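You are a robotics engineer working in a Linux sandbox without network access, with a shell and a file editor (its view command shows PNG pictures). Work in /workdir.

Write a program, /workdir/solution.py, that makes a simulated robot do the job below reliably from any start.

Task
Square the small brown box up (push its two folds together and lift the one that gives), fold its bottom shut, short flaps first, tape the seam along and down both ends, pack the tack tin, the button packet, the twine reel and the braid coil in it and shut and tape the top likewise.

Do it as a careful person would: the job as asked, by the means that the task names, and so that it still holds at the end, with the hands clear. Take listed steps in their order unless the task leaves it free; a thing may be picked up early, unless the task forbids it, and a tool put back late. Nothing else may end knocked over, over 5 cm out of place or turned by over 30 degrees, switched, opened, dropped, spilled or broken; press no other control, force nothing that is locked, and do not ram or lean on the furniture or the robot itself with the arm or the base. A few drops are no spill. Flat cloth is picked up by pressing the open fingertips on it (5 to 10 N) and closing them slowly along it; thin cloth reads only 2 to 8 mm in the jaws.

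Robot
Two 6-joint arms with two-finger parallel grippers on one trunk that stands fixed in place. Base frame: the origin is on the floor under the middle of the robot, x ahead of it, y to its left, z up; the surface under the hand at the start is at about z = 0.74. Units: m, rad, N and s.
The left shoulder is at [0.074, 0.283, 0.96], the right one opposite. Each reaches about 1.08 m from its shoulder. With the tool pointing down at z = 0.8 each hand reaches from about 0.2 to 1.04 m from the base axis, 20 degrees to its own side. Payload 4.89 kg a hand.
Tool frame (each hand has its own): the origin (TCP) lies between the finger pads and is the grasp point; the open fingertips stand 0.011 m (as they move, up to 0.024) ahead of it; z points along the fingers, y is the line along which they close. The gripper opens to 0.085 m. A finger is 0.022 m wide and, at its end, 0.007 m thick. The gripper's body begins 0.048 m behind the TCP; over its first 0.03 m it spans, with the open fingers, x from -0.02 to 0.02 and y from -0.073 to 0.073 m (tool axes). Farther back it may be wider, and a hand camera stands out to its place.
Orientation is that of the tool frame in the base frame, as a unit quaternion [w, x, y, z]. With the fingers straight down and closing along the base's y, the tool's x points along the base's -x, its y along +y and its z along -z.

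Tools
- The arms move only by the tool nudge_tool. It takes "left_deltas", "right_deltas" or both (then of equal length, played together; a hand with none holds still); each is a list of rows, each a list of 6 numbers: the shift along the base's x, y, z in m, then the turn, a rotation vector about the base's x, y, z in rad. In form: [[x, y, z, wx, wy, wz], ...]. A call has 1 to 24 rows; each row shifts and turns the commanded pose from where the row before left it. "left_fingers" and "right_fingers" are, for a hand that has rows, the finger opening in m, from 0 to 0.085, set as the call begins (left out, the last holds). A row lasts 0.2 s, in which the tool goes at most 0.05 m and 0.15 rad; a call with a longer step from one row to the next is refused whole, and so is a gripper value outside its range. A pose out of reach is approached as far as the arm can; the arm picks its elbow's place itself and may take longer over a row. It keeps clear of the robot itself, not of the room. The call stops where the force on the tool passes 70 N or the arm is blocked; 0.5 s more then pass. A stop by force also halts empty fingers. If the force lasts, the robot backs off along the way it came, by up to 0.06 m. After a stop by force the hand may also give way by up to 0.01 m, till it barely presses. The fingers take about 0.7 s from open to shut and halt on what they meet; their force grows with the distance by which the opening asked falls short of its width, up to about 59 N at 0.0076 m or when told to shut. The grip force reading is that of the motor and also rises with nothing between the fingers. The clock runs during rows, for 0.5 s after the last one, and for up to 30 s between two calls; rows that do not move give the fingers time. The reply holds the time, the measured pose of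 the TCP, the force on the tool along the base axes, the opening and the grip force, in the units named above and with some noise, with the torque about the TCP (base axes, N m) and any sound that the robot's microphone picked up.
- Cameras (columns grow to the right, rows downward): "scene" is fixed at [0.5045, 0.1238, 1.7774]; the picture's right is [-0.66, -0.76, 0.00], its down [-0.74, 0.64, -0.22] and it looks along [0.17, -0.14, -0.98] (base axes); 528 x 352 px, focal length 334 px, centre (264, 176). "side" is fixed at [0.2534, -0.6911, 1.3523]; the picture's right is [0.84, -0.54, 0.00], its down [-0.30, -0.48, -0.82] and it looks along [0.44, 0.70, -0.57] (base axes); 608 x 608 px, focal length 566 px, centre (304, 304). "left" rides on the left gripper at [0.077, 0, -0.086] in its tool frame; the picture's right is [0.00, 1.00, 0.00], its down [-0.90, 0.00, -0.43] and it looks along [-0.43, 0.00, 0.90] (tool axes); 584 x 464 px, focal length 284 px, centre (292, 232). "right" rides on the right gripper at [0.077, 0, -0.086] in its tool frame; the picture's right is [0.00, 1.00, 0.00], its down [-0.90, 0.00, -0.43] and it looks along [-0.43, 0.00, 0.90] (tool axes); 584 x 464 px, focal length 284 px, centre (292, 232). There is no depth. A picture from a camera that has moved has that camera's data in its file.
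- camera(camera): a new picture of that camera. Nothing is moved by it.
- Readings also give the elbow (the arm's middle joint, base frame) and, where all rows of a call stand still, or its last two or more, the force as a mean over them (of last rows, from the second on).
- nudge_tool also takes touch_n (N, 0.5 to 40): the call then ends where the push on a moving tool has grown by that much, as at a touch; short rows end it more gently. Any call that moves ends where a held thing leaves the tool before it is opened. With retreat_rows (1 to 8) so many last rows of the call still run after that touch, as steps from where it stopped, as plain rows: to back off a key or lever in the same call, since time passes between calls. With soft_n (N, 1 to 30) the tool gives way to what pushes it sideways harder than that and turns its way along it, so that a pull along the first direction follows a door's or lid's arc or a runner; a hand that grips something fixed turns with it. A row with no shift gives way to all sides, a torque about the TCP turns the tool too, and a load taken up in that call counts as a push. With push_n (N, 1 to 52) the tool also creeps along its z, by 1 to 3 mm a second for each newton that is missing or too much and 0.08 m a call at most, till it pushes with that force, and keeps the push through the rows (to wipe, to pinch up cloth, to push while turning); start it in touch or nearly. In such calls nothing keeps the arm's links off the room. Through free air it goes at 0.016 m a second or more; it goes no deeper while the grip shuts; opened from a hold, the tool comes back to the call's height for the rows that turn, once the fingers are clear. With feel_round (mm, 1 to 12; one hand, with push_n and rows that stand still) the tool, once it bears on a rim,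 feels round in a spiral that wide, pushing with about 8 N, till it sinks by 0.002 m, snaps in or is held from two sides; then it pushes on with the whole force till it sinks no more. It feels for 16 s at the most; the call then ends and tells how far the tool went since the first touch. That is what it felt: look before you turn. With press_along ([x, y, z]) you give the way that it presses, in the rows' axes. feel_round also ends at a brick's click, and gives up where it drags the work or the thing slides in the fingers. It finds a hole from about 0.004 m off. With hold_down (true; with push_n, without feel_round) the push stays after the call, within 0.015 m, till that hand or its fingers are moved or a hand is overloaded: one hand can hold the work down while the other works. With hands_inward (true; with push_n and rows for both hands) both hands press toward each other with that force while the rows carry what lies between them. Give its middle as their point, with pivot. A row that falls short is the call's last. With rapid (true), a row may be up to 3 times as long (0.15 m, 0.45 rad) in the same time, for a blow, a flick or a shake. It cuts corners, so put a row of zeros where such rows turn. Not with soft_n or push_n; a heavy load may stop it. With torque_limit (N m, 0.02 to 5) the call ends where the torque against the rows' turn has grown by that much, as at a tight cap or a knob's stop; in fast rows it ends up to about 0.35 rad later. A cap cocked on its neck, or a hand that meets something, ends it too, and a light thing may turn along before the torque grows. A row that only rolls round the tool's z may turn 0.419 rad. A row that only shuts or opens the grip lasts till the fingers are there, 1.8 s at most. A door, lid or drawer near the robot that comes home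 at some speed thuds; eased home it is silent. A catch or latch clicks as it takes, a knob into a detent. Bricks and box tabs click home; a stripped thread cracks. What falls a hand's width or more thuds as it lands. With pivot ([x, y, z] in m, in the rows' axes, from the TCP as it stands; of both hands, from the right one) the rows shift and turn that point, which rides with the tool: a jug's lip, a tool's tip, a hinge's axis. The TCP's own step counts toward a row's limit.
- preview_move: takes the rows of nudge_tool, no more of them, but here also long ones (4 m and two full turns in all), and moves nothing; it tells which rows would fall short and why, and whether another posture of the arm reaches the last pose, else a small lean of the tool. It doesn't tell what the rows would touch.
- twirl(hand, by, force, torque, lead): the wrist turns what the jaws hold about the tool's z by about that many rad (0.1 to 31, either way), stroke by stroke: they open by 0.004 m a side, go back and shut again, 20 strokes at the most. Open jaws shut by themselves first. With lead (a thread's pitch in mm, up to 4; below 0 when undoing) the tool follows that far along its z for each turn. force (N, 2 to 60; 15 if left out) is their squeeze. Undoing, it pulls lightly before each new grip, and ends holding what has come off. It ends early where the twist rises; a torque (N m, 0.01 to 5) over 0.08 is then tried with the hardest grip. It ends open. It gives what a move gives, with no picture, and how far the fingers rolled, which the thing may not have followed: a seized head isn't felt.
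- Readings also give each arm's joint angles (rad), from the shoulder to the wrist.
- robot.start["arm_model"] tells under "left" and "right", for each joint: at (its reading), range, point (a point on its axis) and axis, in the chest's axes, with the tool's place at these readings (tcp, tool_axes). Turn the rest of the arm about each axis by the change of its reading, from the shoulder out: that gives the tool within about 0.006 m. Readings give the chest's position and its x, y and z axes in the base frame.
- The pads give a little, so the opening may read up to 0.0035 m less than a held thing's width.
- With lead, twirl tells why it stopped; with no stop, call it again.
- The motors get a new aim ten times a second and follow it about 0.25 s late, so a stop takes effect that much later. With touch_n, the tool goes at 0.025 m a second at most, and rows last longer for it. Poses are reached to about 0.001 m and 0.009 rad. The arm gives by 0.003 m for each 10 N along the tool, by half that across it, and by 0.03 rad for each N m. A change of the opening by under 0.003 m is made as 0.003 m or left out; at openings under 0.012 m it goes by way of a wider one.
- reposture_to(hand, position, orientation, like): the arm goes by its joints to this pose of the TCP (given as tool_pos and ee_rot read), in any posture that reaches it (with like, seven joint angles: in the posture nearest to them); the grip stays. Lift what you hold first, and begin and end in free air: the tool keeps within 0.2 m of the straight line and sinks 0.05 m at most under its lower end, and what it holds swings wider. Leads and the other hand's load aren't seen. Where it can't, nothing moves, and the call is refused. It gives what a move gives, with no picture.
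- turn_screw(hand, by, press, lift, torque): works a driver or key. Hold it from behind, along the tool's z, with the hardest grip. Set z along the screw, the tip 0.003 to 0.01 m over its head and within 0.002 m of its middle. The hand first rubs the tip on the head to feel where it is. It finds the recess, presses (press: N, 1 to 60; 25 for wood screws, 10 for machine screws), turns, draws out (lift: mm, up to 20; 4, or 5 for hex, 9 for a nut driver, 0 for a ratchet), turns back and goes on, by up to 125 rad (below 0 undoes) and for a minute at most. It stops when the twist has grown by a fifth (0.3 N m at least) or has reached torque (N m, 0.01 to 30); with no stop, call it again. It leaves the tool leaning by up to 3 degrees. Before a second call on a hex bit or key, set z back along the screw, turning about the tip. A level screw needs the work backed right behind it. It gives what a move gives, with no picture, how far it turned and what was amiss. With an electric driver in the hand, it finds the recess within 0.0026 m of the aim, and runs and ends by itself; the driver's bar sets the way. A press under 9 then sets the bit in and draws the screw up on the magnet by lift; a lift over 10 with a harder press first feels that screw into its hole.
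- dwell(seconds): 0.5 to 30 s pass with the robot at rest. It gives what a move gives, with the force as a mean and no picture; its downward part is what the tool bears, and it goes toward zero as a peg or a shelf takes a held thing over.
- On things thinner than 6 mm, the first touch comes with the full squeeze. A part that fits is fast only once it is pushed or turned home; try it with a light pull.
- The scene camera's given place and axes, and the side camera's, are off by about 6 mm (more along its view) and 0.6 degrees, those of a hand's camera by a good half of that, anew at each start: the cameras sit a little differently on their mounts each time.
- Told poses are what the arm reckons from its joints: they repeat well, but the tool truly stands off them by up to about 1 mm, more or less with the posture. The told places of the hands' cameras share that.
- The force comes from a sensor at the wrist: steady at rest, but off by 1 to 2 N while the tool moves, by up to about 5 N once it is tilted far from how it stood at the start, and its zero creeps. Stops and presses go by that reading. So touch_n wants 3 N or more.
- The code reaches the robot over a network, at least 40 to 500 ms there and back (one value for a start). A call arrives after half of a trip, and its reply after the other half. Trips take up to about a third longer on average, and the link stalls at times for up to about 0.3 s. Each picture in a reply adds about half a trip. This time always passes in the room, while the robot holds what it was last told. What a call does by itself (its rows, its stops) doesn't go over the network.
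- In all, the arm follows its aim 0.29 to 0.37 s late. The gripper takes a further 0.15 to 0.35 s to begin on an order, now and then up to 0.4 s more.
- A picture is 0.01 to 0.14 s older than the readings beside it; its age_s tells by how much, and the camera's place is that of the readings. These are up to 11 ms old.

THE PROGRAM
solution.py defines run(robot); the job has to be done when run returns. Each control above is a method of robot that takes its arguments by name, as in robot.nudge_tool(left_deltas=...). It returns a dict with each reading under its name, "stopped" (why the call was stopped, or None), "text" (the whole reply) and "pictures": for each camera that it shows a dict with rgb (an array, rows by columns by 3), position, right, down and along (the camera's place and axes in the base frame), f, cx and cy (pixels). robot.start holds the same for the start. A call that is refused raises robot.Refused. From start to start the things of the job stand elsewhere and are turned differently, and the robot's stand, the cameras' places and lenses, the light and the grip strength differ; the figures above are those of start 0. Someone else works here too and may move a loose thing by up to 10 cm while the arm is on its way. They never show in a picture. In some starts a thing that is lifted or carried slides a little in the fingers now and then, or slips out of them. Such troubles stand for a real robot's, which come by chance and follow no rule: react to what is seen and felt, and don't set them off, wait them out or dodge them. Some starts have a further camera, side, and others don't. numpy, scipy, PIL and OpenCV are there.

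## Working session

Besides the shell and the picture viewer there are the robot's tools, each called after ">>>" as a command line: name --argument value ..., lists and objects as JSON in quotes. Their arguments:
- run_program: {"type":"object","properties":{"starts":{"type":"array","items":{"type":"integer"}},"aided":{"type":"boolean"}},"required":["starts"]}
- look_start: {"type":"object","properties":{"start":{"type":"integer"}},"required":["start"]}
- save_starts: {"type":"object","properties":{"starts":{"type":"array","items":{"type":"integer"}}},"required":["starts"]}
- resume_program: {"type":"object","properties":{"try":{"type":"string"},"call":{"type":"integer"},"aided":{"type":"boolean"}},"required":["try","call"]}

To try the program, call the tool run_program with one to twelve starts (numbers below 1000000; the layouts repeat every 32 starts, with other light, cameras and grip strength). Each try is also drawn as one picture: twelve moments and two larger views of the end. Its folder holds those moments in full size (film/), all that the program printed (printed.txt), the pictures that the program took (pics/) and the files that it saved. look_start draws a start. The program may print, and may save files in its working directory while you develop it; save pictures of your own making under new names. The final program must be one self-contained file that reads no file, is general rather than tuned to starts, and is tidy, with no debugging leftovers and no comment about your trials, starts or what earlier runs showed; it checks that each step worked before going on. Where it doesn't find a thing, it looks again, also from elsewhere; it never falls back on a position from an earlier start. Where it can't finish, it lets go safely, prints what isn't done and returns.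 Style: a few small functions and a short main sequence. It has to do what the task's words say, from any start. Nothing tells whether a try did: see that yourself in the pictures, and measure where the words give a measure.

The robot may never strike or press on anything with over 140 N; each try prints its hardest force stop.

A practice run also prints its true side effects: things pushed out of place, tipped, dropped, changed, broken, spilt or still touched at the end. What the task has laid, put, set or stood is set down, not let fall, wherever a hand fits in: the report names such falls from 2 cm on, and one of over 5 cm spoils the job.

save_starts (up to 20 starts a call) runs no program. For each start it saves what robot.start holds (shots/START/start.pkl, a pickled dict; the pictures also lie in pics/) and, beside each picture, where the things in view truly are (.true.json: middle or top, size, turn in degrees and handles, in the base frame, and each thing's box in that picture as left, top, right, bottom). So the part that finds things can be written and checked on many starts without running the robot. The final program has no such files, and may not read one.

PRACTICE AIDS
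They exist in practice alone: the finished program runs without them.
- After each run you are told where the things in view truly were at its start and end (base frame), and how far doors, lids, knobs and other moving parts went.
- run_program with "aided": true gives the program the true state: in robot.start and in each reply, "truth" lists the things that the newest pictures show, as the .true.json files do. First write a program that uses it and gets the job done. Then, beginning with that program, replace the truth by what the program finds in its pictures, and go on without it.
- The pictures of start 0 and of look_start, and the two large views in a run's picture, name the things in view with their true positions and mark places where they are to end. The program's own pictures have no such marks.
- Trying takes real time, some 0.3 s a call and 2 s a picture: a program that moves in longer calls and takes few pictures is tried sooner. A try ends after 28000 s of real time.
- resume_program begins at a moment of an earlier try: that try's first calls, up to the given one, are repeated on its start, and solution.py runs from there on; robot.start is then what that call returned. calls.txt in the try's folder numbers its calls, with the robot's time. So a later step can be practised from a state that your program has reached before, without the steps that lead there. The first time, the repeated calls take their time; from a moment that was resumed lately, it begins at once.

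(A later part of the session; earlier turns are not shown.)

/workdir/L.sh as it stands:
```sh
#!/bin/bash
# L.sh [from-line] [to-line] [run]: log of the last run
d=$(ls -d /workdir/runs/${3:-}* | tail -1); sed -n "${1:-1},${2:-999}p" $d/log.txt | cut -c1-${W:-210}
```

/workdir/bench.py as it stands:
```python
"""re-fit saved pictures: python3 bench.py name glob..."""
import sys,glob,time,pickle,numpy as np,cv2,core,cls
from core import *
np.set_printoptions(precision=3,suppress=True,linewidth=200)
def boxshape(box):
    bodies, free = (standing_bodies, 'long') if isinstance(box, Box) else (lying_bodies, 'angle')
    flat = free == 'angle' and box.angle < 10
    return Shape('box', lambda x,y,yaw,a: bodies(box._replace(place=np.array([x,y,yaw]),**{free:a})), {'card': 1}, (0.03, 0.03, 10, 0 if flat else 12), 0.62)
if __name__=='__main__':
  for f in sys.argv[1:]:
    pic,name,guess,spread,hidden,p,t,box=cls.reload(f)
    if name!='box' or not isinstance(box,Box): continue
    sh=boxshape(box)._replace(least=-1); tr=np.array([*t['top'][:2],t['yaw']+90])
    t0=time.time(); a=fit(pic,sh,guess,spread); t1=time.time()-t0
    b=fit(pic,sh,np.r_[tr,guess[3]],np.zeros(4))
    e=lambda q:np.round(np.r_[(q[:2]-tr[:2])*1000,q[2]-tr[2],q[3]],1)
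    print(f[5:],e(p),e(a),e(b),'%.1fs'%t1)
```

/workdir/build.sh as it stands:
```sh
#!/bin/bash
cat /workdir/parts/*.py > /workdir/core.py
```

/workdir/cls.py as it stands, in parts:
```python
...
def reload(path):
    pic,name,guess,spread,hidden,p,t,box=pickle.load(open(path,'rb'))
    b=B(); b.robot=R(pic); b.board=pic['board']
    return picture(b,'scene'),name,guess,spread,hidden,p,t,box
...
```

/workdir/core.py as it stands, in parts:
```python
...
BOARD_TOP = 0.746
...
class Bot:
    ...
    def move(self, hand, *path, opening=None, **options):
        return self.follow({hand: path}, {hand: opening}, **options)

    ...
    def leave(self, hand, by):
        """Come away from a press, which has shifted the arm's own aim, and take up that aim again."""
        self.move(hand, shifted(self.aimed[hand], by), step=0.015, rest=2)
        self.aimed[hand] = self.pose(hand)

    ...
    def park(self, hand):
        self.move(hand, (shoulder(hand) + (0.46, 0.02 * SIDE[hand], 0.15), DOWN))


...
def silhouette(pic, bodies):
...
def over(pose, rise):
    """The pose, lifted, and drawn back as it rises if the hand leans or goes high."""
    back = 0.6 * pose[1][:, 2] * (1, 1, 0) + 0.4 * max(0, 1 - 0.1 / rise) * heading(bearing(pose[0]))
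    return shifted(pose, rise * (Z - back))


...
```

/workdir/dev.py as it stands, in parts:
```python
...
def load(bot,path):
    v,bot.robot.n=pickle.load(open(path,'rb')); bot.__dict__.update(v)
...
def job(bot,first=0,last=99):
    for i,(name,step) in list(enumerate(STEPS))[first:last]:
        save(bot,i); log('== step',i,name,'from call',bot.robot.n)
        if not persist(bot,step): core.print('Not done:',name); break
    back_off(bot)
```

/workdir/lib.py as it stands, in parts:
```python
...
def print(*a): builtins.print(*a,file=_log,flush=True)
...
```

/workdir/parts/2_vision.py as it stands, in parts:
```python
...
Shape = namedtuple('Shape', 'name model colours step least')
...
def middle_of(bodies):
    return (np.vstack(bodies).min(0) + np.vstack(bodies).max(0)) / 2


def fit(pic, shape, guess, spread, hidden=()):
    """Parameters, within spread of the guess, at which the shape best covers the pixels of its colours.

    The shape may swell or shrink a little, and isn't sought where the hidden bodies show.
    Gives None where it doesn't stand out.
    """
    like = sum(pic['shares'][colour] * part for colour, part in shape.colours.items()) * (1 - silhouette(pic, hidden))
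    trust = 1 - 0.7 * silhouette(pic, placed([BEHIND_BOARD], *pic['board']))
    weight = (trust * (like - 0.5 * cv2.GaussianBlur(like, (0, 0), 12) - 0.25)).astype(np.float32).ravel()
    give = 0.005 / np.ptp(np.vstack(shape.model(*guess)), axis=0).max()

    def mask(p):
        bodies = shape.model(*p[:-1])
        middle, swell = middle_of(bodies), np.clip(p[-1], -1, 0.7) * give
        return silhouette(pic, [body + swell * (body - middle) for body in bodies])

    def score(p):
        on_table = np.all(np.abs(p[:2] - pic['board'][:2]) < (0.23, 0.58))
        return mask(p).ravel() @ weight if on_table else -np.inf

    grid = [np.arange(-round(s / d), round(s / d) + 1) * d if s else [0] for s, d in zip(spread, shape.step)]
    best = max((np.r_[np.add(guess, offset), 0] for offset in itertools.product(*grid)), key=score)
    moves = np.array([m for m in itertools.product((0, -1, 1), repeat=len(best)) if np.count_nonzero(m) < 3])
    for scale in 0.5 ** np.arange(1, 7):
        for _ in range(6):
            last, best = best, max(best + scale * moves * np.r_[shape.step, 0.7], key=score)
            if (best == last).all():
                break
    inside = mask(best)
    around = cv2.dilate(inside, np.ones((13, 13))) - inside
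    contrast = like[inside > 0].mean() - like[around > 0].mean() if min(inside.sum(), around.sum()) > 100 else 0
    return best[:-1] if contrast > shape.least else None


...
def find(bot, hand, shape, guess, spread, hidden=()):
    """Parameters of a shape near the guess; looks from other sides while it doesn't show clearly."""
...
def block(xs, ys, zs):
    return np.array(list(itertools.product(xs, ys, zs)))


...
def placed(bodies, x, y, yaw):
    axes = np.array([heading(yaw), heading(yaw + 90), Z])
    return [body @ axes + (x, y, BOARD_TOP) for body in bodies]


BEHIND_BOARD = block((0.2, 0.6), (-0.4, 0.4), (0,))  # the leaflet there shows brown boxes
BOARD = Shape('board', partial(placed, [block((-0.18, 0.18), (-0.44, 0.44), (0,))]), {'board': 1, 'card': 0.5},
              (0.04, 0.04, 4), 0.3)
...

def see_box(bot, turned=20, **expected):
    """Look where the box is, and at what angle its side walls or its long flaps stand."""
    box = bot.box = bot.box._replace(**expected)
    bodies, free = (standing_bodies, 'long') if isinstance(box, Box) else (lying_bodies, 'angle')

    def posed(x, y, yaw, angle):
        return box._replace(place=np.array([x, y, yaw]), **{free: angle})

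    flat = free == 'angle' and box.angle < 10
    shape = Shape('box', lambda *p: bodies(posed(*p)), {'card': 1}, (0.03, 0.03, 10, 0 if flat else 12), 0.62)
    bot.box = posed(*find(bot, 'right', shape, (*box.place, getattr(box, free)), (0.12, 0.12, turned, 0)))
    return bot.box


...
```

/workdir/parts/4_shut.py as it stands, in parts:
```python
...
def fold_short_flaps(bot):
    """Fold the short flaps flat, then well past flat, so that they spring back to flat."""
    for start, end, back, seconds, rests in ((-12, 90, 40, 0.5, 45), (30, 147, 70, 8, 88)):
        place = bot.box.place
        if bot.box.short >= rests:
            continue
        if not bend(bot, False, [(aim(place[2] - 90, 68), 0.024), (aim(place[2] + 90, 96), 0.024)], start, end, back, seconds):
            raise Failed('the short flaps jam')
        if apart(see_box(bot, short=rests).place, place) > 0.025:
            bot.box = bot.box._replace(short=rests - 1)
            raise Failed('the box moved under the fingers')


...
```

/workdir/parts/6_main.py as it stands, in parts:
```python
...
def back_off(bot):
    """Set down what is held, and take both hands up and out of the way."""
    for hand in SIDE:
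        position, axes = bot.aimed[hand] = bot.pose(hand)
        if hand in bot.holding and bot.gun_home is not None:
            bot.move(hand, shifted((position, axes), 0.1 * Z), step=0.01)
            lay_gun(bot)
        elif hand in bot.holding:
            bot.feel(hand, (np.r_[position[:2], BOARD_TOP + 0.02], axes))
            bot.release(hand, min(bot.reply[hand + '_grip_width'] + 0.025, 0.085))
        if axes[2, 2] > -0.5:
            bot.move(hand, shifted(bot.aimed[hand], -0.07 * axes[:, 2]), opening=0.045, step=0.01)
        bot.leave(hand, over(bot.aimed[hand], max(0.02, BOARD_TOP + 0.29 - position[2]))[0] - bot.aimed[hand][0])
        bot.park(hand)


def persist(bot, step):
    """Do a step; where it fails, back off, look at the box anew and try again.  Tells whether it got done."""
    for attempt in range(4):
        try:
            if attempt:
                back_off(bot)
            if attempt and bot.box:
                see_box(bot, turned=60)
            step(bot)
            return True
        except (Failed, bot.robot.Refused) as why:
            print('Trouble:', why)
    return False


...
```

```bash
cd /workdir; cat > ov.py <<'E'
import sys,cls,core,bench,cv2,numpy as np
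from core import *
out=[]
for f in sys.argv[1:]:
    pic,name,guess,spread,hidden,p,t,box=cls.reload(f)
    sh=bench.boxshape(box); tr=np.array([*t['top'][:2],t['yaw']+90,guess[3]]); print(box,tr,t)
    big=dict(pic,rgb=cv2.resize(pic['rgb'],None,fx=2.6,fy=2.6),f=pic['f']*2.6,cx=pic['cx']*2.6,cy=pic['cy']*2.6)
    im=np.ascontiguousarray(np.clip(big['rgb'][:,:,::-1]*1.5,0,255).astype(np.uint8))
    for b in sh.model(*tr):
        m=silhouette(big,[b]); cv2.drawContours(im,cv2.findContours(m.astype(np.uint8),cv2.RETR_LIST,cv2.CHAIN_APPROX_NONE)[0],-1,(255,0,255),1)
    out.append(im[:,400:1150])
cv2.imwrite('v/a.png',np.hstack(out))
E
python3 ov.py runs/037_start6/fit09.pkl runs/037_start16/fit09.pkl
```

```text
Box(place=array([ 0.759, -0.228, 60.   ]), rim=0.167, short=0, long=0) [ 0.755 -0.223 60.     0.   ] {'name': 'small brown box inside', 'top': [0.755, -0.223, 0.907], 'size': [0.188, 0.128], 'yaw': -30.0}
Box(place=array([ 0.804, -0.282, 60.   ]), rim=0.167, short=0, long=0) [ 0.796 -0.277 60.     0.   ] {'name': 'small brown box inside', 'top': [0.796, -0.277, 0.907], 'size': [0.188, 0.128], 'yaw': -30.0}
```

View /workdir/v/a.png

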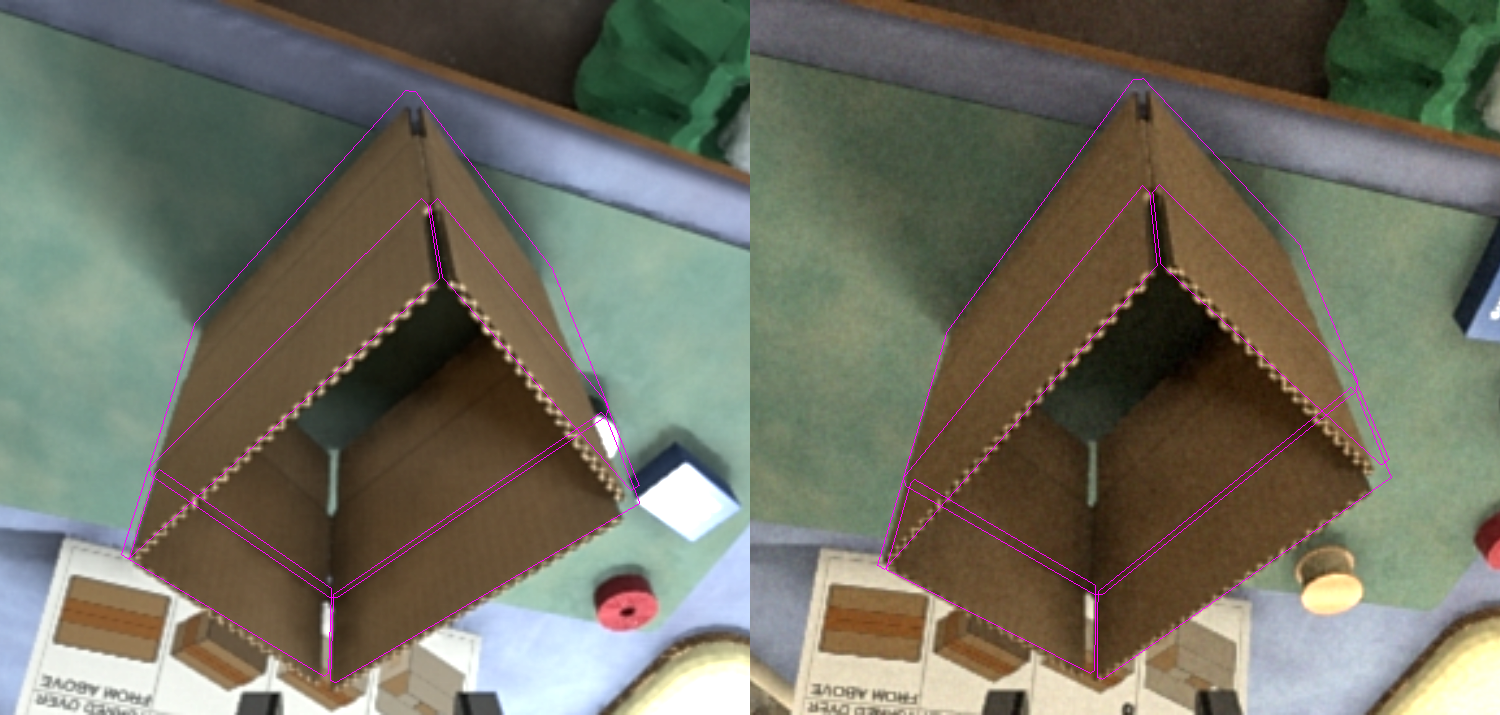

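```bash
cd /workdir; python3 - <<'E'
p='parts/2_vision.py'; s=open(p).read()
s=s.replace("""    trust = 1 - 0.7 * silhouette(pic, placed([BEHIND_BOARD], *pic['board']))
    weight = (trust * (like - 0.5 * cv2.GaussianBlur(like, (0, 0), 12) - 0.25)).astype(np.float32).ravel()
    give = 0.005 / np.ptp(np.vstack(shape.model(*guess)), axis=0).max()

    def mask(p):
        bodies = shape.model(*p[:-1])
        middle, swell = middle_of(bodies), np.clip(p[-1], -1, 0.7) * give
""","""    weight = (like - 0.5 * cv2.GaussianBlur(like, (0, 0), 12) - 0.25).astype(np.float32).ravel()

    def mask(p):
        bodies = shape.model(*p[:-1])
        middle, swell = middle_of(bodies), np.clip(p[-1], -0.07, 0.05)
""")
s=s.replace("np.r_[shape.step, 0.7]","np.r_[shape.step, 0.05]")
s=s.replace("""BEHIND_BOARD = block((0.2, 0.6), (-0.4, 0.4), (0,))  # the leaflet there shows brown boxes
""","")
open(p,'w').write(s)
E
./build.sh; sed -i 's/(0.03, 0.03, 10, 0 if flat else 12)/(0.03, 0.03, 10, 0 if flat or (free=="long" and box.long==0) else 12)/' bench.py; python3 bench.py runs/037*/fit09.pkl runs/037*/fit1[0-1].pkl
```

```text
037_start16/fit09.pkl [11.2 -1.1  0.3  4.3] [ 7.  -0.7 -0.5  0. ] [ 6.6 -0.5 -0.8  0. ] 0.5s
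037_start5/fit09.pkl [ 6.  -0.4 -0.3  0.2] [ 6.  -0.4 -0.3  0. ] [ 5.6  0.  -0.9  0. ] 0.4s
037_start6/fit09.pkl [20.3  2.4  1.6 10.3] [10.   1.4 -0.2  0. ] [ 9.4  1.9 -0.2  0. ] 0.5s
037_start16/fit10.pkl [-0.1  0.7 -0.3 -2.2] [-0.1  0.7 -0.3 -2.2] [ 0.   0.5  0.  -2.2] 0.5s
037_start16/fit11.pkl [ 1.4  0.7  0.2 -2.2] [ 1.4  0.7  0.2 -2.2] [ 0.9  0.9  0.  -2.4] 0.5s
037_start5/fit10.pkl [ 0.6  0.9 -0.8 -2.1] [ 0.6  0.9 -0.8 -2.1] [ 0.9  0.9 -0.9 -1.9] 0.5s
037_start5/fit11.pkl [ 0.6  0.9 -0.6 -2.2] [ 0.6  0.9 -0.6 -2.2] [ 0.5  0.9 -1.2 -2.1] 0.4s
037_start6/fit10.pkl [7.6 6.9 0.3 8.4] [7.6 6.9 0.3 8.4] [ 0.   5.2  0.6 -2.6] 0.5s
037_start6/fit11.pkl [ 3.8  3.   0.2 -3.6] [ 3.8  3.   0.2 -3.6] [ 3.7  3.3 -0.2 -3.2] 0.5s
```

```bash
cd /workdir; python3 - <<'E'
p='parts/2_vision.py'; s=open(p).read()
s=s.replace('''def see_box(bot, turned=20, **expected):
    """Look where the box is, and at what angle its side walls or its long flaps stand."""''','''def see_box(bot, unsure=False, **expected):
    """Look where the box is, and at what angle its side walls or its long flaps stand once they are bent."""''')
s=s.replace("""    flat = free == 'angle' and box.angle < 10
    shape = Shape('box', lambda *p: bodies(posed(*p)), {'card': 1}, (0.03, 0.03, 10, 0 if flat else 12), 0.62)
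    bot.box = posed(*find(bot, 'right', shape, (*box.place, getattr(box, free)), (0.12, 0.12, turned, 0)))
""","""    angle = getattr(box, free)
    bent = abs(angle) > 5 or unsure and free == 'long'
    shape = Shape('box', lambda *p: bodies(posed(*p)), {'card': 1}, (0.03, 0.03, 10, 12 * bent), 0.62)
    bot.box = posed(*find(bot, 'right', shape, (*box.place, angle), (0.12, 0.12, 60 if unsure else 20, 0)))
""")
open(p,'w').write(s)
p='parts/6_main.py'; s=open(p).read()
s=s.replace("see_box(bot, turned=60)","see_box(bot, unsure=True)")
s=s.replace("""        bot.leave(hand, over(bot.aimed[hand], max(0.02, BOARD_TOP + 0.29 - position[2]))[0] - bot.aimed[hand][0])
        bot.park(hand)
""","""        bot.leave(hand, 0.03 * Z)
        bot.move(hand, over(bot.aimed[hand], max(0.01, BOARD_TOP + 0.26 - position[2])), step=0.015)
        bot.park(hand)
""")
open(p,'w').write(s)
p='parts/4_shut.py'; s=open(p).read()
s=s.replace("((-12, 90, 40, 0.5, 45)","((-20, 90, 40, 0.5, 45)")
open(p,'w').write(s)
E
./build.sh; grep -n "def fit\|def dfit\|see_box" mock.py | head; python3 mock.py 5 16 3 | grep -v 'box ' | cut -c1-200
cat > solution.py <<'E'
import sys; sys.path.insert(0,'/workdir')
from dev import *
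@guarded
def run(bot):
    load(bot,'/workdir/runs/037_start5/ck_4.pkl'); job(bot,first=4)
E
```

```text
calls 312 time 1045.5999999999997
lift_fold:477<square_up                llow   n=3 0.006@16:kn 0.006@5:kn 0.006@3:kn
lift_fold:479<square_up                llow   n=3 0.008@16:kn 0.008@5:kn 0.008@3:kn
lift_fold:481<square_up                llow   n=3 0.008@16:kn 0.008@5:kn 0.008@3:kn
lift_fold:483<square_up                llow   n=3 0.008@16:kn 0.008@5:kn 0.008@3:kn
lift_fold:488<square_up                llow   n=3 0.006@16:kn 0.006@5:kn 0.006@3:kn
lift_fold:491<square_up                llow   n=3 0.006@16:kn 0.006@5:kn 0.006@3:kn
bend:662<fold_flaps                    gap    n=3 0.009@16:kn/kn 0.009@5:kn/kn 0.009@3:kn/kn
bend:669<fold_flaps                    gap    n=3 0.006@16:kn/kn 0.006@5:kn/kn 0.006@3:kn/kn
set_down:923<put_in                    rlow   n=3 0.001@16:kn 0.001@5:kn 0.001@3:kn
set_down:925<put_in                    rlow   n=3 0.001@16:kn 0.001@5:kn 0.001@3:kn
set_down:923<bring_near                llow   n=3 0.028@3:bx 0.016@16:bx 0.008@5:kn
set_down:925<bring_near                llow   n=3 0.028@3:bx 0.016@16:bx 0.008@5:kn
bend:662<fold_short_flaps              gap    n=2 0.009@16:w3/w2 0.007@3:w3/w2
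bend:669<fold_short_flaps              gap    n=2 0.009@16:w3/w2 0.006@3:w3/w2
bend:670<fold_short_flaps              gap    n=1 0.002@16:w3/w2
```

>>> resume_program --try "037_start5" --call 80 --aided true

```text
start 5: the program ran to its end; ended at 528 s after 116 calls; force stops 0; side effects: none; picture: runs/038_start5/film.png
truly, at the start (base frame, m): small brown box middle [0.725, -0.21, 0.748], turned -90.0 degrees; tack tin middle [0.617, 0.068, 0.761], turned 115.0 degrees; small brown box inside top [0.683, -0.21, 0.819], turned -90.0 degrees; button packet middle [0.72, 0.11, 0.761], turned -90.0 degrees; twine reel middle [0.845, 0.021, 0.765], turned 82.0 degrees; braid coil middle [0.867, 0.107, 0.758], turned -62.0 degrees; small brown box back wall middle [0.725, -0.35, 0.757], turned to 178.0 degrees (shut 90.0, open 0.0); small brown box back bottom flap middle [0.641, -0.35, 0.757], turned to 0.0 degrees (shut 90.0, open 0.0); small brown box back top flap middle [0.809, -0.35, 0.757], turned to 0.0 degrees (shut 90.0, open 0.0); packing board middle [0.73, -0.28, 0.743], turned -90.0 degrees; red tape gun middle [0.728, -0.605, 0.775], turned 0.0 degrees; small brown box front bottom flap middle [0.641, -0.21, 0.748], turned to 0.0 degrees (shut 90.0, open 0.0); small brown box left wall middle [0.725, -0.18, 0.754], turned to 2.0 degrees (shut 90.0, open 0.0); small brown box left bottom flap middle [0.645, -0.18, 0.754], turned to 0.0 degrees (shut 90.0, open 0.0); small brown box front top flap middle [0.809, -0.21, 0.748], turned to 0.0 degrees (shut 90.0, open 0.0); small brown box left top flap middle [0.805, -0.18, 0.754], turned to 0.0 degrees (shut 90.0, open 0.0)
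truly, at the end (base frame, m): small brown box middle [0.689, -0.306, 0.865], turned -9.0 degrees; tack tin middle [0.617, 0.068, 0.761], turned 115.0 degrees; small brown box inside top [0.7, -0.235, 0.907], turned -9.0 degrees; button packet middle [0.72, 0.11, 0.761], turned -90.0 degrees; twine reel middle [0.845, 0.021, 0.765], turned 82.0 degrees; braid coil middle [0.867, 0.107, 0.758], turned -62.0 degrees; small brown box left bottom flap middle [0.636, -0.225, 0.909], turned to 90.0 degrees (shut 90.0, open 0.0); small brown box back bottom flap middle [0.708, -0.199, 0.913], turned to 90.3 degrees (shut 90.0, open 0.0); small brown box front bottom flap middle [0.695, -0.27, 0.913], turned to 90.3 degrees (shut 90.0, open 0.0); small brown box left wall middle [0.601, -0.219, 0.865], turned to 89.0 degrees (shut 90.0, open 0.0); small brown box back wall middle [0.714, -0.164, 0.865], turned to 91.0 degrees (shut 90.0, open 0.0); small brown box right bottom flap middle [0.767, -0.245, 0.909], turned to 90.0 degrees (shut 90.0, open 0.0); small brown box left top flap middle [0.601, -0.219, 0.785], turned to -0.0 degrees (shut 90.0, open 0.0); small brown box back top flap middle [0.714, -0.159, 0.781], turned to -8.2 degrees (shut 90.0, open 0.0); small brown box front top flap middle [0.689, -0.306, 0.781], turned to -0.8 degrees (shut 90.0, open 0.0); packing board middle [0.73, -0.28, 0.743], turned -90.0 degrees
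truly, parts that move: small brown box back wall turns from 90 (shut) to 0 (open) degrees: 178 at the start, 45 to 178 on the way, 91 at the end; small brown box back bottom flap turns from 90 (shut) to 0 (open) degrees: 0 at the start, -1.8 to 90.3 on the way, 90.3 at the end; small brown box back top flap turns from 90 (shut) to 0 (open) degrees: 0 at the start, -20.4 to 0.9 on the way, -8.2 at the end; small brown box front bottom flap turns from 90 (shut) to 0 (open) degrees: 0 at the start, 0 to 90.3 on the way, 90.3 at the end; small brown box left wall turns from 90 (shut) to 0 (open) degrees: 2 at the start, 2 to 135 on the way, 89 at the end; small brown box left bottom flap turns from 90 (shut) to 0 (open) degrees: 0 at the start, 0 to 148 on the way, 90 at the end; small brown box front top flap turns from 90 (shut) to 0 (open) degrees: 0 at the start, -0.8 to 4.1 on the way, -0.8 at the end; small brown box left top flap turns from 90 (shut) to 0 (open) degrees: 0 at the start, 0 to 0 on the way, -0 at the end
Trouble: the tape does not stick on the last end, the tape is not cut
Trouble: the tape does not stick on the last end
Trouble: left hand out of reach, approached as far as the arm can
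Trouble: left hand out of reach, approached as far as the arm can
Not done: tape the bottom
EXC Failed('left hand out of reach, approached as far as the arm can')
```

```bash
cd /workdir; W=190 ./L.sh 1 140
```

```text
== step 4 tape the bottom from call 80
81 t224 hold_down:708 |l [.609 -.193 .999] F[1 -1 -2] w85.2 g0 in[.665 -.229 .907]/60/0
82 t226 hold_down:709 |l [.61 -.194 .938] F[1 -1 8] kb=72 fb=74
83 t229 hold_down:710 |l [.61 -.193 .928] F[3 -2 16] kb=90 fb=90
84 t231 take_gun:734 |r [.566 -.558 1.106] F[0 0 0]
85 cam
   FIT1 tape gun [0.87, -0.655, -0.375] q=0.81
86 t238 take_gun:735 |r [.623 -.62 .878] F[0 -1 -1] w60.0 g0
87 t238 take_gun:735 |r [.623 -.62 .878] F[0 0 -1]
88 cam
   FIT2 tape gun [0.868, -0.66, -1.625] q=0.70
89 t240 take_gun:737 |r [.683 -.621 .828] F[1 -1 0]
90 t243 take_gun:738 |r [.683 -.621 .778] F[0 0 0]
91 t246 take_gun:740 |r [.682 -.621 .778] F[0 0 2] w22.0 g47
92 t248 take_gun:745 |r [.682 -.621 .808] F[0 -1 -5] gun[.729 -.605 .804]/-1/0
93 t251 take_gun:746 |r [.683 -.621 .979] F[0 0 -5] gun[.729 -.605 .975]/-1/0
94 t257 run_tape:782 |r [.752 -.509 1.037] F[0 0 -6] gun[.742 -.463 1.02]/86/32
95 t262 run_tape:782 |r [.822 -.396 1.094] F[0 1 -6] gun[.807 -.388 1.047]/141/77
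96 t267 run_tape:782 |r [.841 -.336 1.025] F[-1 0 -5] gun[.852 -.336 .976]/133/93
97 t269 run_tape:783 |r [.816 -.322 1.026] F[1 -1 -6] TOUCH gun[.827 -.322 .977]/131/93
98 t272 run_tape:787 |r [.815 -.319 1.027] F[4 -3 -6]
99 t275 run_tape:787 |r [.814 -.318 1.089] F[4 -3 -7] HEARD rip, rip gun[.826 -.319 1.04]/130/93
100 t277 run_tape:788 |r [.809 -.316 1.102] F[3 -1 -3] HEARD rip gun[.821 -.316 1.054]/130/93
101 t279 run_tape:789 |r [.8 -.309 1.106] F[0 0 -4] gun[.81 -.309 1.057]/138/92
102 t282 run_tape:789 |r [.741 -.275 1.106] F[-1 0 -4] HEARD rip gun[.75 -.275 1.056]/138/92
103 t284 run_tape:791 |l [.609 -.193 .955] F[1 -1 -1] STOP stopped in row 4 (left hand): the held thing left the tool; the commanded pose is now the measured one
104 t285 run_tape:791 |l [.61 -.193 .978] F[1 -1 -2]
105 t287 hold_down:708 |l [.671 -.156 1.011] F[1 -1 -2] w0.0 g38
106 t289 hold_down:709 |l [.671 -.156 .943] F[1 -1 -1]
107 t292 hold_down:710 |l [.671 -.156 .939] F[0 -1 17]
108 t294 run_tape:793 |r [.738 -.273 1.107] F[0 1 -2] HEARD rip
109 t299 run_tape:793 |r [.538 -.155 1.098] F[-1 -1 -6] HEARD rip, rip, rip gun[.575 -.173 1.071]/-32/88
110 t302 run_tape:793 |r [.479 -.119 1.074] F[-1 0 -6] gun[.52 -.14 1.057]/-32/89
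111 t304 run_tape:795 |r [.463 -.11 1.064] F[-3 1 -2] HEARD snap, rip gun[.505 -.131 1.048]/-32/89
112 t306 run_tape:796 |r [.46 -.109 1.06] F[-8 4 8]
113 t309 run_tape:796 |r [.449 -.101 .995] F[-2 1 -6] in[.669 -.228 .907]/63/0 gun[.489 -.121 .98]/-33/89
114 t310 run_tape:799 |r [.464 -.111 1.008] F[-1 0 -7] gun[.502 -.13 .988]/-33/89
115 t312 run_tape:799 |r [.478 -.12 1.018] F[-1 0 -6] gun[.514 -.138 .994]/-34/89
116 t313 run_tape:799 |r [.494 -.129 1.027] F[-1 1 -6] gun[.528 -.145 .999]/-33/89
117 t315 run_tape:804 |r [.468 -.114 1.026] F[0 0 -6] gun[.502 -.13 .998]/-34/89
118 t317 run_tape:805 |r [.479 -.119 1.13] F[-1 0 -6] gun[.513 -.136 1.101]/-34/89
119 t319 run_tape:806 |l [.671 -.156 .987] F[1 -2 -2]
120 t323 run_tape:807 |l [.52 .439 1.111] F[0 0 0]
121 t328 run_tape:808 |r [.694 -.246 1.16] F[0 1 -6] HEARD snap gun[.71 -.253 1.117]/-142/88
!! Trouble: the tape does not stick on the last end, the tape is not cut
122 t329 back_off:978 |l [.521 .439 1.14] F[0 0 0]
123 t330 back_off:979 |l [.521 .439 1.15] F[0 0 0]
124 t331 back_off:980 |l [.52 .441 1.11] F[1 0 1]
125 t334 back_off:971 |r [.694 -.247 1.261] F[-1 1 -7] gun[.71 -.253 1.217]/-139/88
126 t340 lay_gun:751 |r [.69 -.401 1.145] F[0 1 -6] gun[.669 -.374 1.112]/116/57
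127 t346 lay_gun:751 |r [.684 -.554 1.03] F[0 0 -6] gun[.708 -.514 1.023]/39/15
128 t351 lay_gun:751 |r [.682 -.624 .802] F[-1 0 -5] gun[.727 -.608 .798]/-2/1
129 t353 lay_gun:752 |r [.682 -.625 .779] F[-1 0 -4] TOUCH gun[.727 -.609 .776]/-2/1
130 t356 lay_gun:753 |r [.682 -.624 .779] F[-1 0 -1] w60.8 g0
131 t357 lay_gun:755 |r [.683 -.621 .978] F[0 0 -2]
132 t360 back_off:977 |r [.651 -.674 1.011] F[-1 0 -1] w44.8 g0
133 t361 back_off:978 |r [.651 -.674 1.04] F[0 0 -1]
134 t362 back_off:979 |r [.649 -.674 1.051] F[-1 0 -1]
135 t368 back_off:980 |r [.519 -.441 1.111] F[0 -1 0]
136 t370 persist:990 |r [.537 -.269 1.184] F[0 -1 -1]
137 cam
   FIT3 box [0.671, -0.226, 62.5, 83.5] q=0.88 err[2 2]
138 t376 hold_down:708 |l [.611 -.196 1.002] F[1 -1 -1] w85.2 g0
139 t378 hold_down:709 |l [.611 -.195 .935] F[1 -1 -1]
140 t380 hold_down:710 |l [.611 -.196 .929] F[0 0 18]
141 t383 take_gun:734 |r [.567 -.563 1.107] F[0 0 -1]
142 cam
   FIT4 tape gun [0.868, -0.662, -2.094] q=0.81
143 t389 take_gun:735 |r [.64 -.623 .913] F[0 -1 0] w60.8 g0
144 t390 take_gun:735 |r [.621 -.622 .879] F[-1 0 -1]
145 cam
   FIT5 tape gun [0.863, -0.668, -3.5] q=0.70
146 t392 take_gun:737 |r [.677 -.625 .829] F[0 0 0]
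147 t395 take_gun:738 |r [.677 -.625 .78] F[0 0 -1]
148 t398 take_gun:740 |r [.678 -.625 .78] F[0 0 -1] w22.0 g46
149 t400 take_gun:745 |r [.677 -.626 .81] F[0 -1 -5] gun[.727 -.611 .805]/-3/0
150 t403 take_gun:746 |r [.676 -.625 .98] F[0 0 -5] gun[.726 -.61 .975]/-3/0
151 t408 run_tape:782 |r [.749 -.51 1.038] F[0 0 -6] gun[.741 -.461 1.021]/84/31
152 t414 run_tape:782 |r [.821 -.394 1.095] F[-1 0 -6] gun[.801 -.384 1.048]/145/72
153 t419 run_tape:782 |r [.847 -.325 1.032] F[0 0 -6] gun[.857 -.325 .98]/154/90
154 t421 run_tape:783 |r [.824 -.314 1.032] F[0 -1 -6] TOUCH gun[.835 -.314 .981]/153/90
155 t423 run_tape:787 |r [.824 -.31 1.027] F[5 -3 -6] gun[.836 -.311 .976]/153/90
156 t427 run_tape:787 |r [.823 -.309 1.09] F[7 -2 -7] HEARD rip, rip gun[.835 -.31 1.039]/154/90
157 t429 run_tape:788 |r [.819 -.307 1.104] F[5 -2 -2] HEARD rip gun[.83 -.308 1.053]/153/90
158 t431 run_tape:789 |r [.81 -.303 1.11] F[5 -3 4] gun[.822 -.304 1.059]/153/90
159 t434 run_tape:789 |r [.747 -.27 1.107] F[0 1 -1] HEARD rip, rip gun[.756 -.269 1.056]/153/90
160 t435 run_tape:791 |l [.611 -.195 .968] F[0 -1 -1]
161 t437 hold_down:708 |l [.671 -.154 1.011] F[1 -1 -2] w0.0 g35
162 t439 hold_down:709 |l [.671 -.154 .942] F[1 -1 -1]
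163 t442 hold_down:710 |l [.671 -.154 .94] F[0 -1 18]
164 t444 run_tape:793 |r [.744 -.268 1.109] F[-1 -1 -3]
165 t450 run_tape:793 |r [.536 -.161 1.099] F[0 -1 -7] HEARD rip, rip, rip gun[.577 -.177 1.07]/-30/88
166 t452 run_tape:793 |r [.478 -.13 1.076] F[-1 1 -6] HEARD rip gun[.523 -.148 1.058]/-29/89
167 t454 run_tape:795 |r [.461 -.121 1.066] F[-5 3 1] HEARD rip gun[.506 -.139 1.049]/-28/90
168 t456 run_tape:796 |r [.457 -.119 1.063] F[-7 4 8]
169 t460 run_tape:796 |r [.43 -.105 1.005] F[-23 12 22] in[.674 -.23 .907]/66/0 gun[.475 -.12 1.009]/-28/82 lb=92
170 t461 run_tape:799 |r [.457 -.118 1.032] F[-26 14 28] in[.685 -.234 .907]/71/0 gun[.5 -.134 1.028]/-31/79 kt=-5
171 t463 run_tape:799 |r [.476 -.129 1.041] F[-13 6 22] in[.7 -.233 .906]/81/0 gun[.518 -.146 1.034]/-35/77 kt=-16
172 t464 run_tape:799 |r [.497 -.138 1.038] F[-1 0 -6] HEARD snap gun[.527 -.159 1.003]/-53/79 kt=-20
173 t466 run_tape:804 |r [.47 -.125 1.038] F[0 0 -6] gun[.501 -.145 1.004]/-53/79
174 t468 run_tape:805 |r [.478 -.129 1.13] F[-1 0 -6] gun[.512 -.15 1.099]/-46/81
175 t470 run_tape:806 |l [.671 -.154 .983] F[1 -1 -2] kt=-8 ft=-1
176 t474 run_tape:807 |l [.519 .439 1.11] F[0 0 0]
177 t479 run_tape:808 |r [.698 -.243 1.16] F[-1 0 -7] gun[.712 -.254 1.113]/-115/80
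!! Trouble: the tape does not stick on the last end
178 t480 back_off:978 |l [.52 .438 1.14] F[0 0 0]
179 t481 back_off:979 |l [.519 .439 1.15] F[0 0 0]
180 t482 back_off:980 |l [.52 .44 1.11] F[0 0 1]
181 t485 back_off:971 |r [.698 -.243 1.26] F[-1 1 -7] gun[.712 -.254 1.213]/-116/80
182 t491 lay_gun:751 |r [.691 -.395 1.148] F[0 1 -6] gun[.663 -.368 1.116]/127/53
183 t496 lay_gun:751 |r [.684 -.546 1.034] F[0 0 -6] gun[.707 -.502 1.034]/44/20
184 t502 lay_gun:751 |r [.68 -.621 .803] F[0 0 -5] gun[.728 -.606 .806]/-4/10
185 t504 lay_gun:752 |r [.68 -.621 .778] F[0 -1 -4] TOUCH gun[.73 -.606 .778]/-3/5
186 t506 lay_gun:753 |r [.68 -.621 .779] F[0 -1 0] w60.4 g0 gun[.731 -.607 .775]/-3/0
187 t508 lay_gun:755 |r [.679 -.624 .978] F[-1 -1 -2]
188 t511 back_off:977 |r [.65 -.678 1.011] F[0 0 -1] w45.6 g0
189 t512 back_off:978 |r [.65 -.678 1.041] F[1 -1 -1]
190 t513 back_off:979 |r [.647 -.677 1.052] F[0 -1 -1]
191 t519 back_off:980 |r [.52 -.44 1.111] F[1 -1 1]
192 t521 persist:990 |r [.542 -.267 1.166] F[1 0 -1]
193 cam
   FIT6 box [0.701, -0.234, 80.469, 83.125] q=0.84 err[1 1]
194 t526 hold_down:708 |l [.631 -.201 1.004] F[0 0 -1] w85.2 g0 SHORT left hand out of reach, approached as far as the arm canrow 18 (row 18: the arm would meet the other arm; short by .022 
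!! Trouble: left hand out of reach, approached as far as the arm can
195 t527 back_off:978 |l [.631 -.2 1.005] F[0 -1 -1] SHORT left hand out of reach, approached as far as the arm canrow 1 (row 1: the arm would meet the other arm; short by .009 m and .0 rad)
!! Trouble: left hand out of reach, approached as far as the arm can
!! Not done: tape the bottom
196 t528 back_off:978 |l [.631 -.2 1.005] F[0 0 -1] SHORT left hand out of reach, approached as far as the arm canrow 1 (row 1: the arm would meet the other arm; short by .01 m and .0 rad)
EXC Failed('left hand out of reach, approached as far as the arm can')
```

View /workdir/runs/038_start5/film.png

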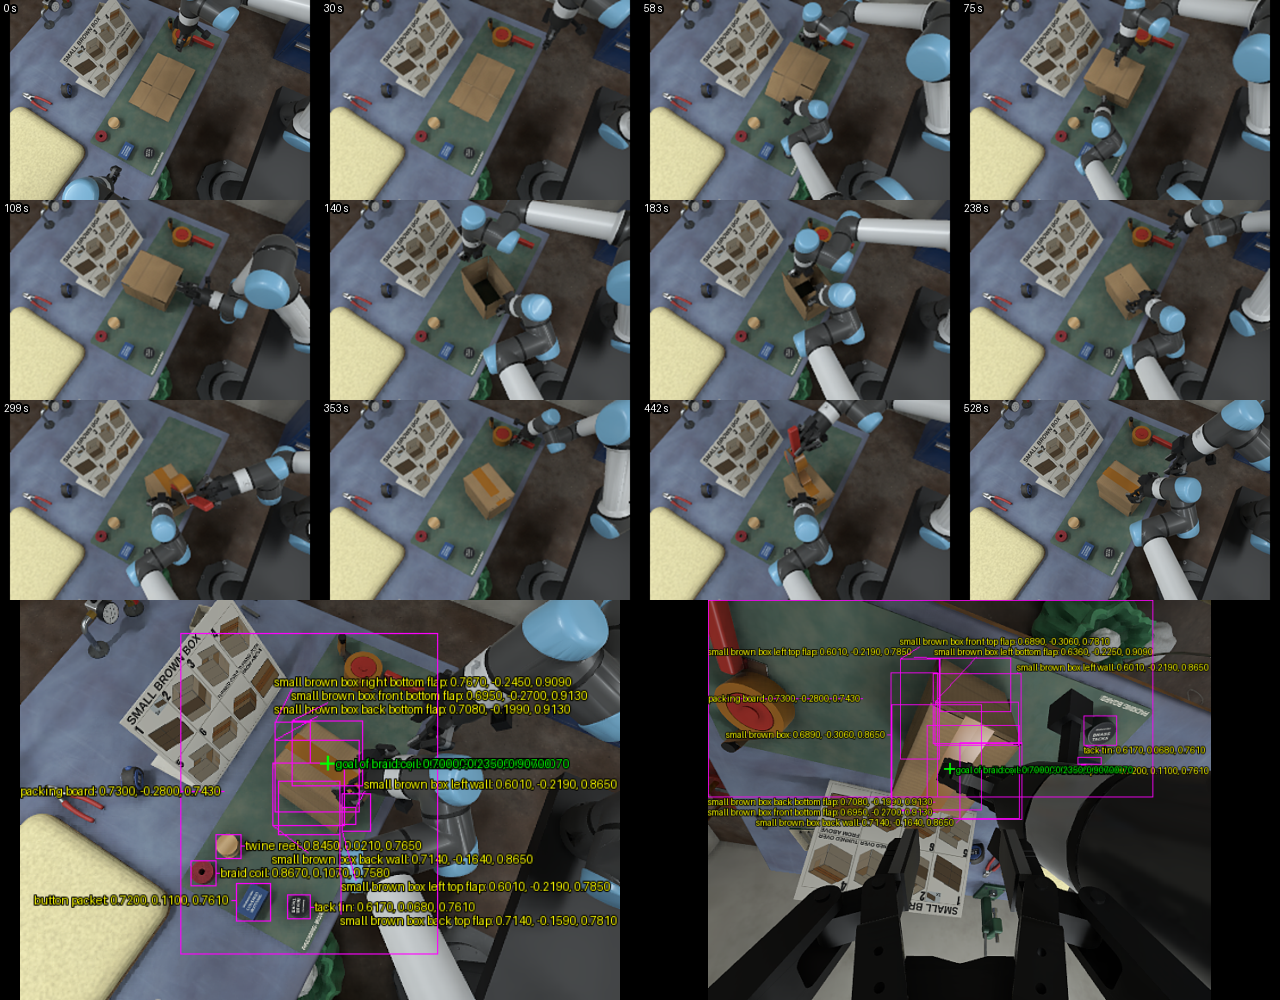

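```bash
cd /workdir; sed -n '105,116p' runs/038_start5/calls.txt | cut -c1-400; python3 - <<'E'
import pickle
T=pickle.load(open('runs/038_start5/truths.pkl','rb'))
for t in T[111-81]:
    if 'gun' in t['name'] or 'tape' in t['name']: print(t)
E
ls runs/034*; W=200 ./L.sh 1 60 034
```

```text
105 286.8 s nudge_tool
106 288.9 s nudge_tool
107 291.5 s nudge_tool
108 293.7 s nudge_tool
109 299.3 s nudge_tool
110 301.5 s nudge_tool
111 303.7 s nudge_tool
112 305.8 s nudge_tool
113 309.0 s nudge_tool
114 310.4 s nudge_tool
115 311.9 s nudge_tool
116 313.3 s nudge_tool
{'name': 'red tape gun', 'centre': [0.505, -0.131, 1.048], 'size': [0.307, 0.125, 0.058], 'yaw': -32.0, 'tilt': 89, 'foot_top_z': [0.902, 1.193], 'handles': [[0.433, -0.088, 1.093]]}
calls.txt
end.png
film
film.png
log.txt
pics
printed.txt
solution.py
truths.pkl
 y-17.5 z9.6 Ft1.4 Fz-1.5 
 y-13.0 z8.8 Ft2.6 Fz-1.2 
 y-7.2 z3.7 Ft4.0 Fz-1.2 
 y-7.2 z3.5 Ft5.9 Fz5.3 
 y-7.2 z3.2 Ft12.2 Fz14.1 
press y-2.4 z-9.5 Ft4.5 Fz-5.7 
down y-2.4 z-20.2 Ft4.6 Fz-5.6 
down y-2.4 z-32.8 Ft4.7 Fz-5.1 
down y-2.9 z-43.7 Ft6.2 Fz-4.9 rip
down y-2.9 z-55.3 Ft5.3 Fz-6.0 
down y-3.1 z-65.9 Ft5.3 Fz-6.0 
46 y-4.3 z-66.9 Ft6.7 Fz-5.9 
42 y-4.7 z-65.2 Ft7.9 Fz-5.1 snap
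 y25.3 z52.1 Ft1.4 Fz-7.2 
```

```bash
cd /workdir; cat runs/034*/solution.py; cat runs/034*/printed.txt | head -20; grep -n "run_tape" runs/033*/log.txt | cut -c1-170
```

```text
import sys; sys.path.insert(0,'/workdir')
from dev import *
@guarded
def run(bot):
    box=load(bot,'/workdir/runs/033_start5/ck_fold.pkl')['box']; bot.robot.n=105; bot.holding.add('right'); bot.robot.quiet=True
    along, top, end = heading(box.place[2] + 90), box.rim + CARD / 2, LENGTH / 2 + CARD + ROLLER
    def roller(y, z, lean):
        nose, blade = -cos(lean) * Z - sin(lean) * along, sin(lean) * Z - cos(lean) * along
        return holding_gun(at(box.place, 0, y, z), np.column_stack([nose, blade, np.cross(nose, blade)]))
    def now(tag=''):
        position, axes = bot.pose('right')
        p=turn(Z, -box.place[2]) @ (position - axes @ GUN_GRASP[1].T @ GUN_GRASP[0] - at(box.place)); F=bot.force('right')
        log(tag,'y%.1f z%.1f Ft%.1f Fz%.1f'%(1000*(p[1]-end),1000*(p[2]-top),F@along,F[2]),bot.heard); bot.heard=''; return p
    now()
    for y,z in ((-.013,.009),(-.009,.005),(-.008,0),(-.008,-.006)):
        bot.move('right',roller(end+y,top+z,50),step=0.004,rest=2); now()
    P=dict(push_n=6,press_along=list(-along))
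    bot.move('right',bot.aimed['right'],rest=8,**P); bot.aimed['right']=bot.pose('right'); now('press')
    for k in range(5):
        bot.move('right',shifted(bot.aimed['right'],-0.011*Z),step=0.004,**P); bot.aimed['right']=bot.pose('right'); p=now('down')
    for lean in (46,42,38,34,30):
        bot.move('right',roller(p[1]-0.003,p[2],lean),step=0.008,spin=4,rest=2); h=bot.heard; now(lean)
        if 'snap' in h: break
    bot.move('right',roller(end+.03,p[2],lean),roller(end+.03,top+.05,lean),step=0.015); now()
    bot.move('left', shifted(bot.aimed['left'], 0.06 * Z), step=0.015); bot.park('left')
    bot.move('right',roller(0,top+.06,0),shifted(roller(0,top+.06,0),(0,-0.15,0)),step=0.015,spin=4)
    pic,_=look(bot,'left',at(box.place,0,.1,.13),-50,35,0.26); cv2.imwrite('end.png',pic['rgb'][::-1,::-1,::-1])
47:92 t254 run_tape:668 |r [.752 -.51 1.041] F[0 0 -5] gun[.742 -.467 1.023]/87/33
48:93 t260 run_tape:668 |r [.819 -.397 1.101] F[-1 1 -6] gun[.807 -.391 1.055]/145/77
49:94 t264 run_tape:668 |r [.834 -.342 1.04] F[-1 0 -6] gun[.845 -.343 .994]/147/90
50:95 t266 run_tape:670 |r [.809 -.327 1.042] F[0 0 -6] TOUCH gun[.821 -.328 .995]/148/90
51:96 t270 run_tape:673 |r [.807 -.325 1.092] F[4 -3 -5] HEARD rip, rip gun[.819 -.326 1.045]/146/90
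52:97 t272 run_tape:674 |r [.79 -.315 1.103] F[0 0 1] HEARD rip gun[.8 -.315 1.056]/148/90
53:98 t275 run_tape:675 |r [.735 -.281 1.102] F[0 0 1] HEARD rip, rip gun[.745 -.281 1.055]/148/90
54:99 t277 run_tape:678 |l [.603 -.196 .959] F[1 -1 -2] STOP stopped in row 4 (left hand): the held thing left the tool; the commanded pose is now the measured one
55:100 t278 run_tape:678 |l [.603 -.197 .979] F[0 -1 -2]
59:104 t290 run_tape:681 |r [.501 -.138 1.082] F[0 -2 0] HEARD rip, rip, rip gun[.54 -.157 1.062]/-34/88
60:105 t292 run_tape:681 |r [.473 -.12 1.072] F[-2 0 -2] HEARD rip gun[.513 -.14 1.056]/-33/90
61:106 t294 run_tape:682 |r [.459 -.112 1.059] F[-1 1 -5] gun[.5 -.131 1.043]/-33/90
62:107 t296 run_tape:683 |r [.46 -.113 1.007] F[-2 0 -6] gun[.5 -.132 .99]/-33/90
63:108 t298 run_tape:685 |r [.477 -.123 1.022] F[-5 1 -6] HEARD snap gun[.519 -.143 .994]/-32/90
64:109 t300 run_tape:688 |r [.447 -.104 1.117] F[0 0 -6] gun[.489 -.124 1.089]/-32/90
65:110 t302 run_tape:689 |l [.665 -.16 .988] F[1 -1 -1]
66:111 t306 run_tape:690 |l [.519 .44 1.099] F[0 0 0]
67:112 t311 run_tape:691 |r [.686 -.251 1.164] F[0 1 -6] gun[.702 -.255 1.112]/157/90
```

```bash
cd /workdir; ls runs/038_start5/film runs/038_start5/pics | head -40; python3 - <<'E'
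import cv2,glob,numpy as np
fs=sorted(glob.glob('runs/038_start5/pics/*right.png')); print(fs)
a=cv2.imread(fs[2])[0:300,150:450]; b=cv2.imread(fs[5])[0:300,150:450]
cv2.imwrite('v/a.png',cv2.resize(np.clip(np.hstack([a,b])*1.6,0,255).astype(np.uint8),None,fx=2.5,fy=2.5,interpolation=cv2.INTER_CUBIC))
E
```

```text
runs/038_start5/film:
00_0s.png
01_30s.png
02_58s.png
03_75s.png
04_108s.png
05_140s.png
06_183s.png
07_238s.png
08_299s.png
09_353s.png
10_442s.png
11_528s.png

runs/038_start5/pics:
106_right.json
106_right.png
112_right.json
112_right.png
116_right.json
116_right.png
172_right.json
172_right.png
178_right.json
178_right.png
181_right.json
181_right.png
235_right.json
235_right.png
['runs/038_start5/pics/106_right.png', 'runs/038_start5/pics/112_right.png', 'runs/038_start5/pics/116_right.png', 'runs/038_start5/pics/172_right.png', 'runs/038_start5/pics/178_right.png', 'runs/038_start5/pics/181_right.png', 'runs/038_start5/pics/235_right.png']
```

View /workdir/v/a.png

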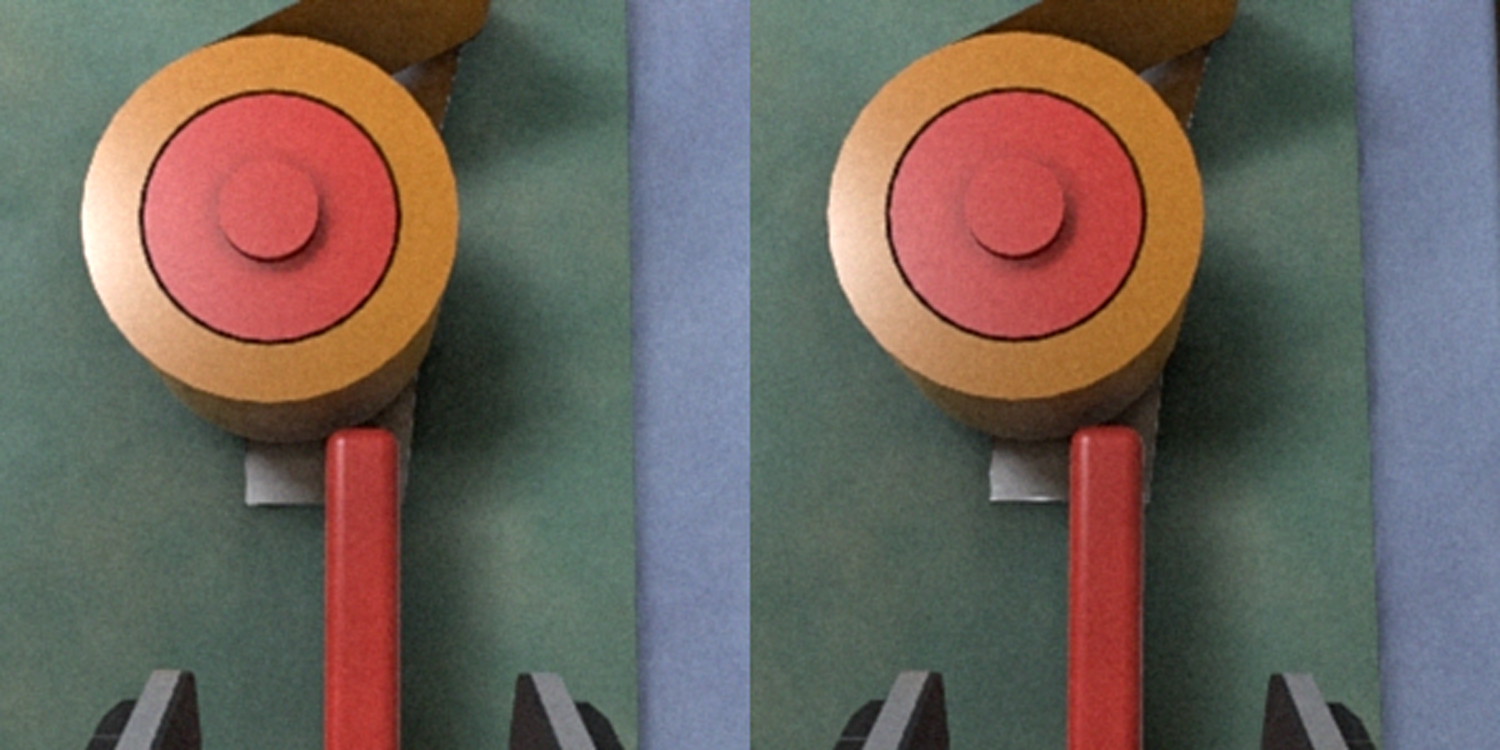

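```bash
cd /workdir; python3 - <<'E'
import cv2,glob,numpy as np
a=cv2.imread('runs/038_start5/pics/172_right.png')[20:290,170:420]; b=cv2.imread('runs/038_start5/pics/235_right.png')[20:290,170:420]
cv2.imwrite('v/a.png',cv2.resize(np.clip(np.hstack([a,b])*1.5,0,255).astype(np.uint8),None,fx=2.6,fy=2.6,interpolation=cv2.INTER_CUBIC))
E
```

```text
(no output)
```

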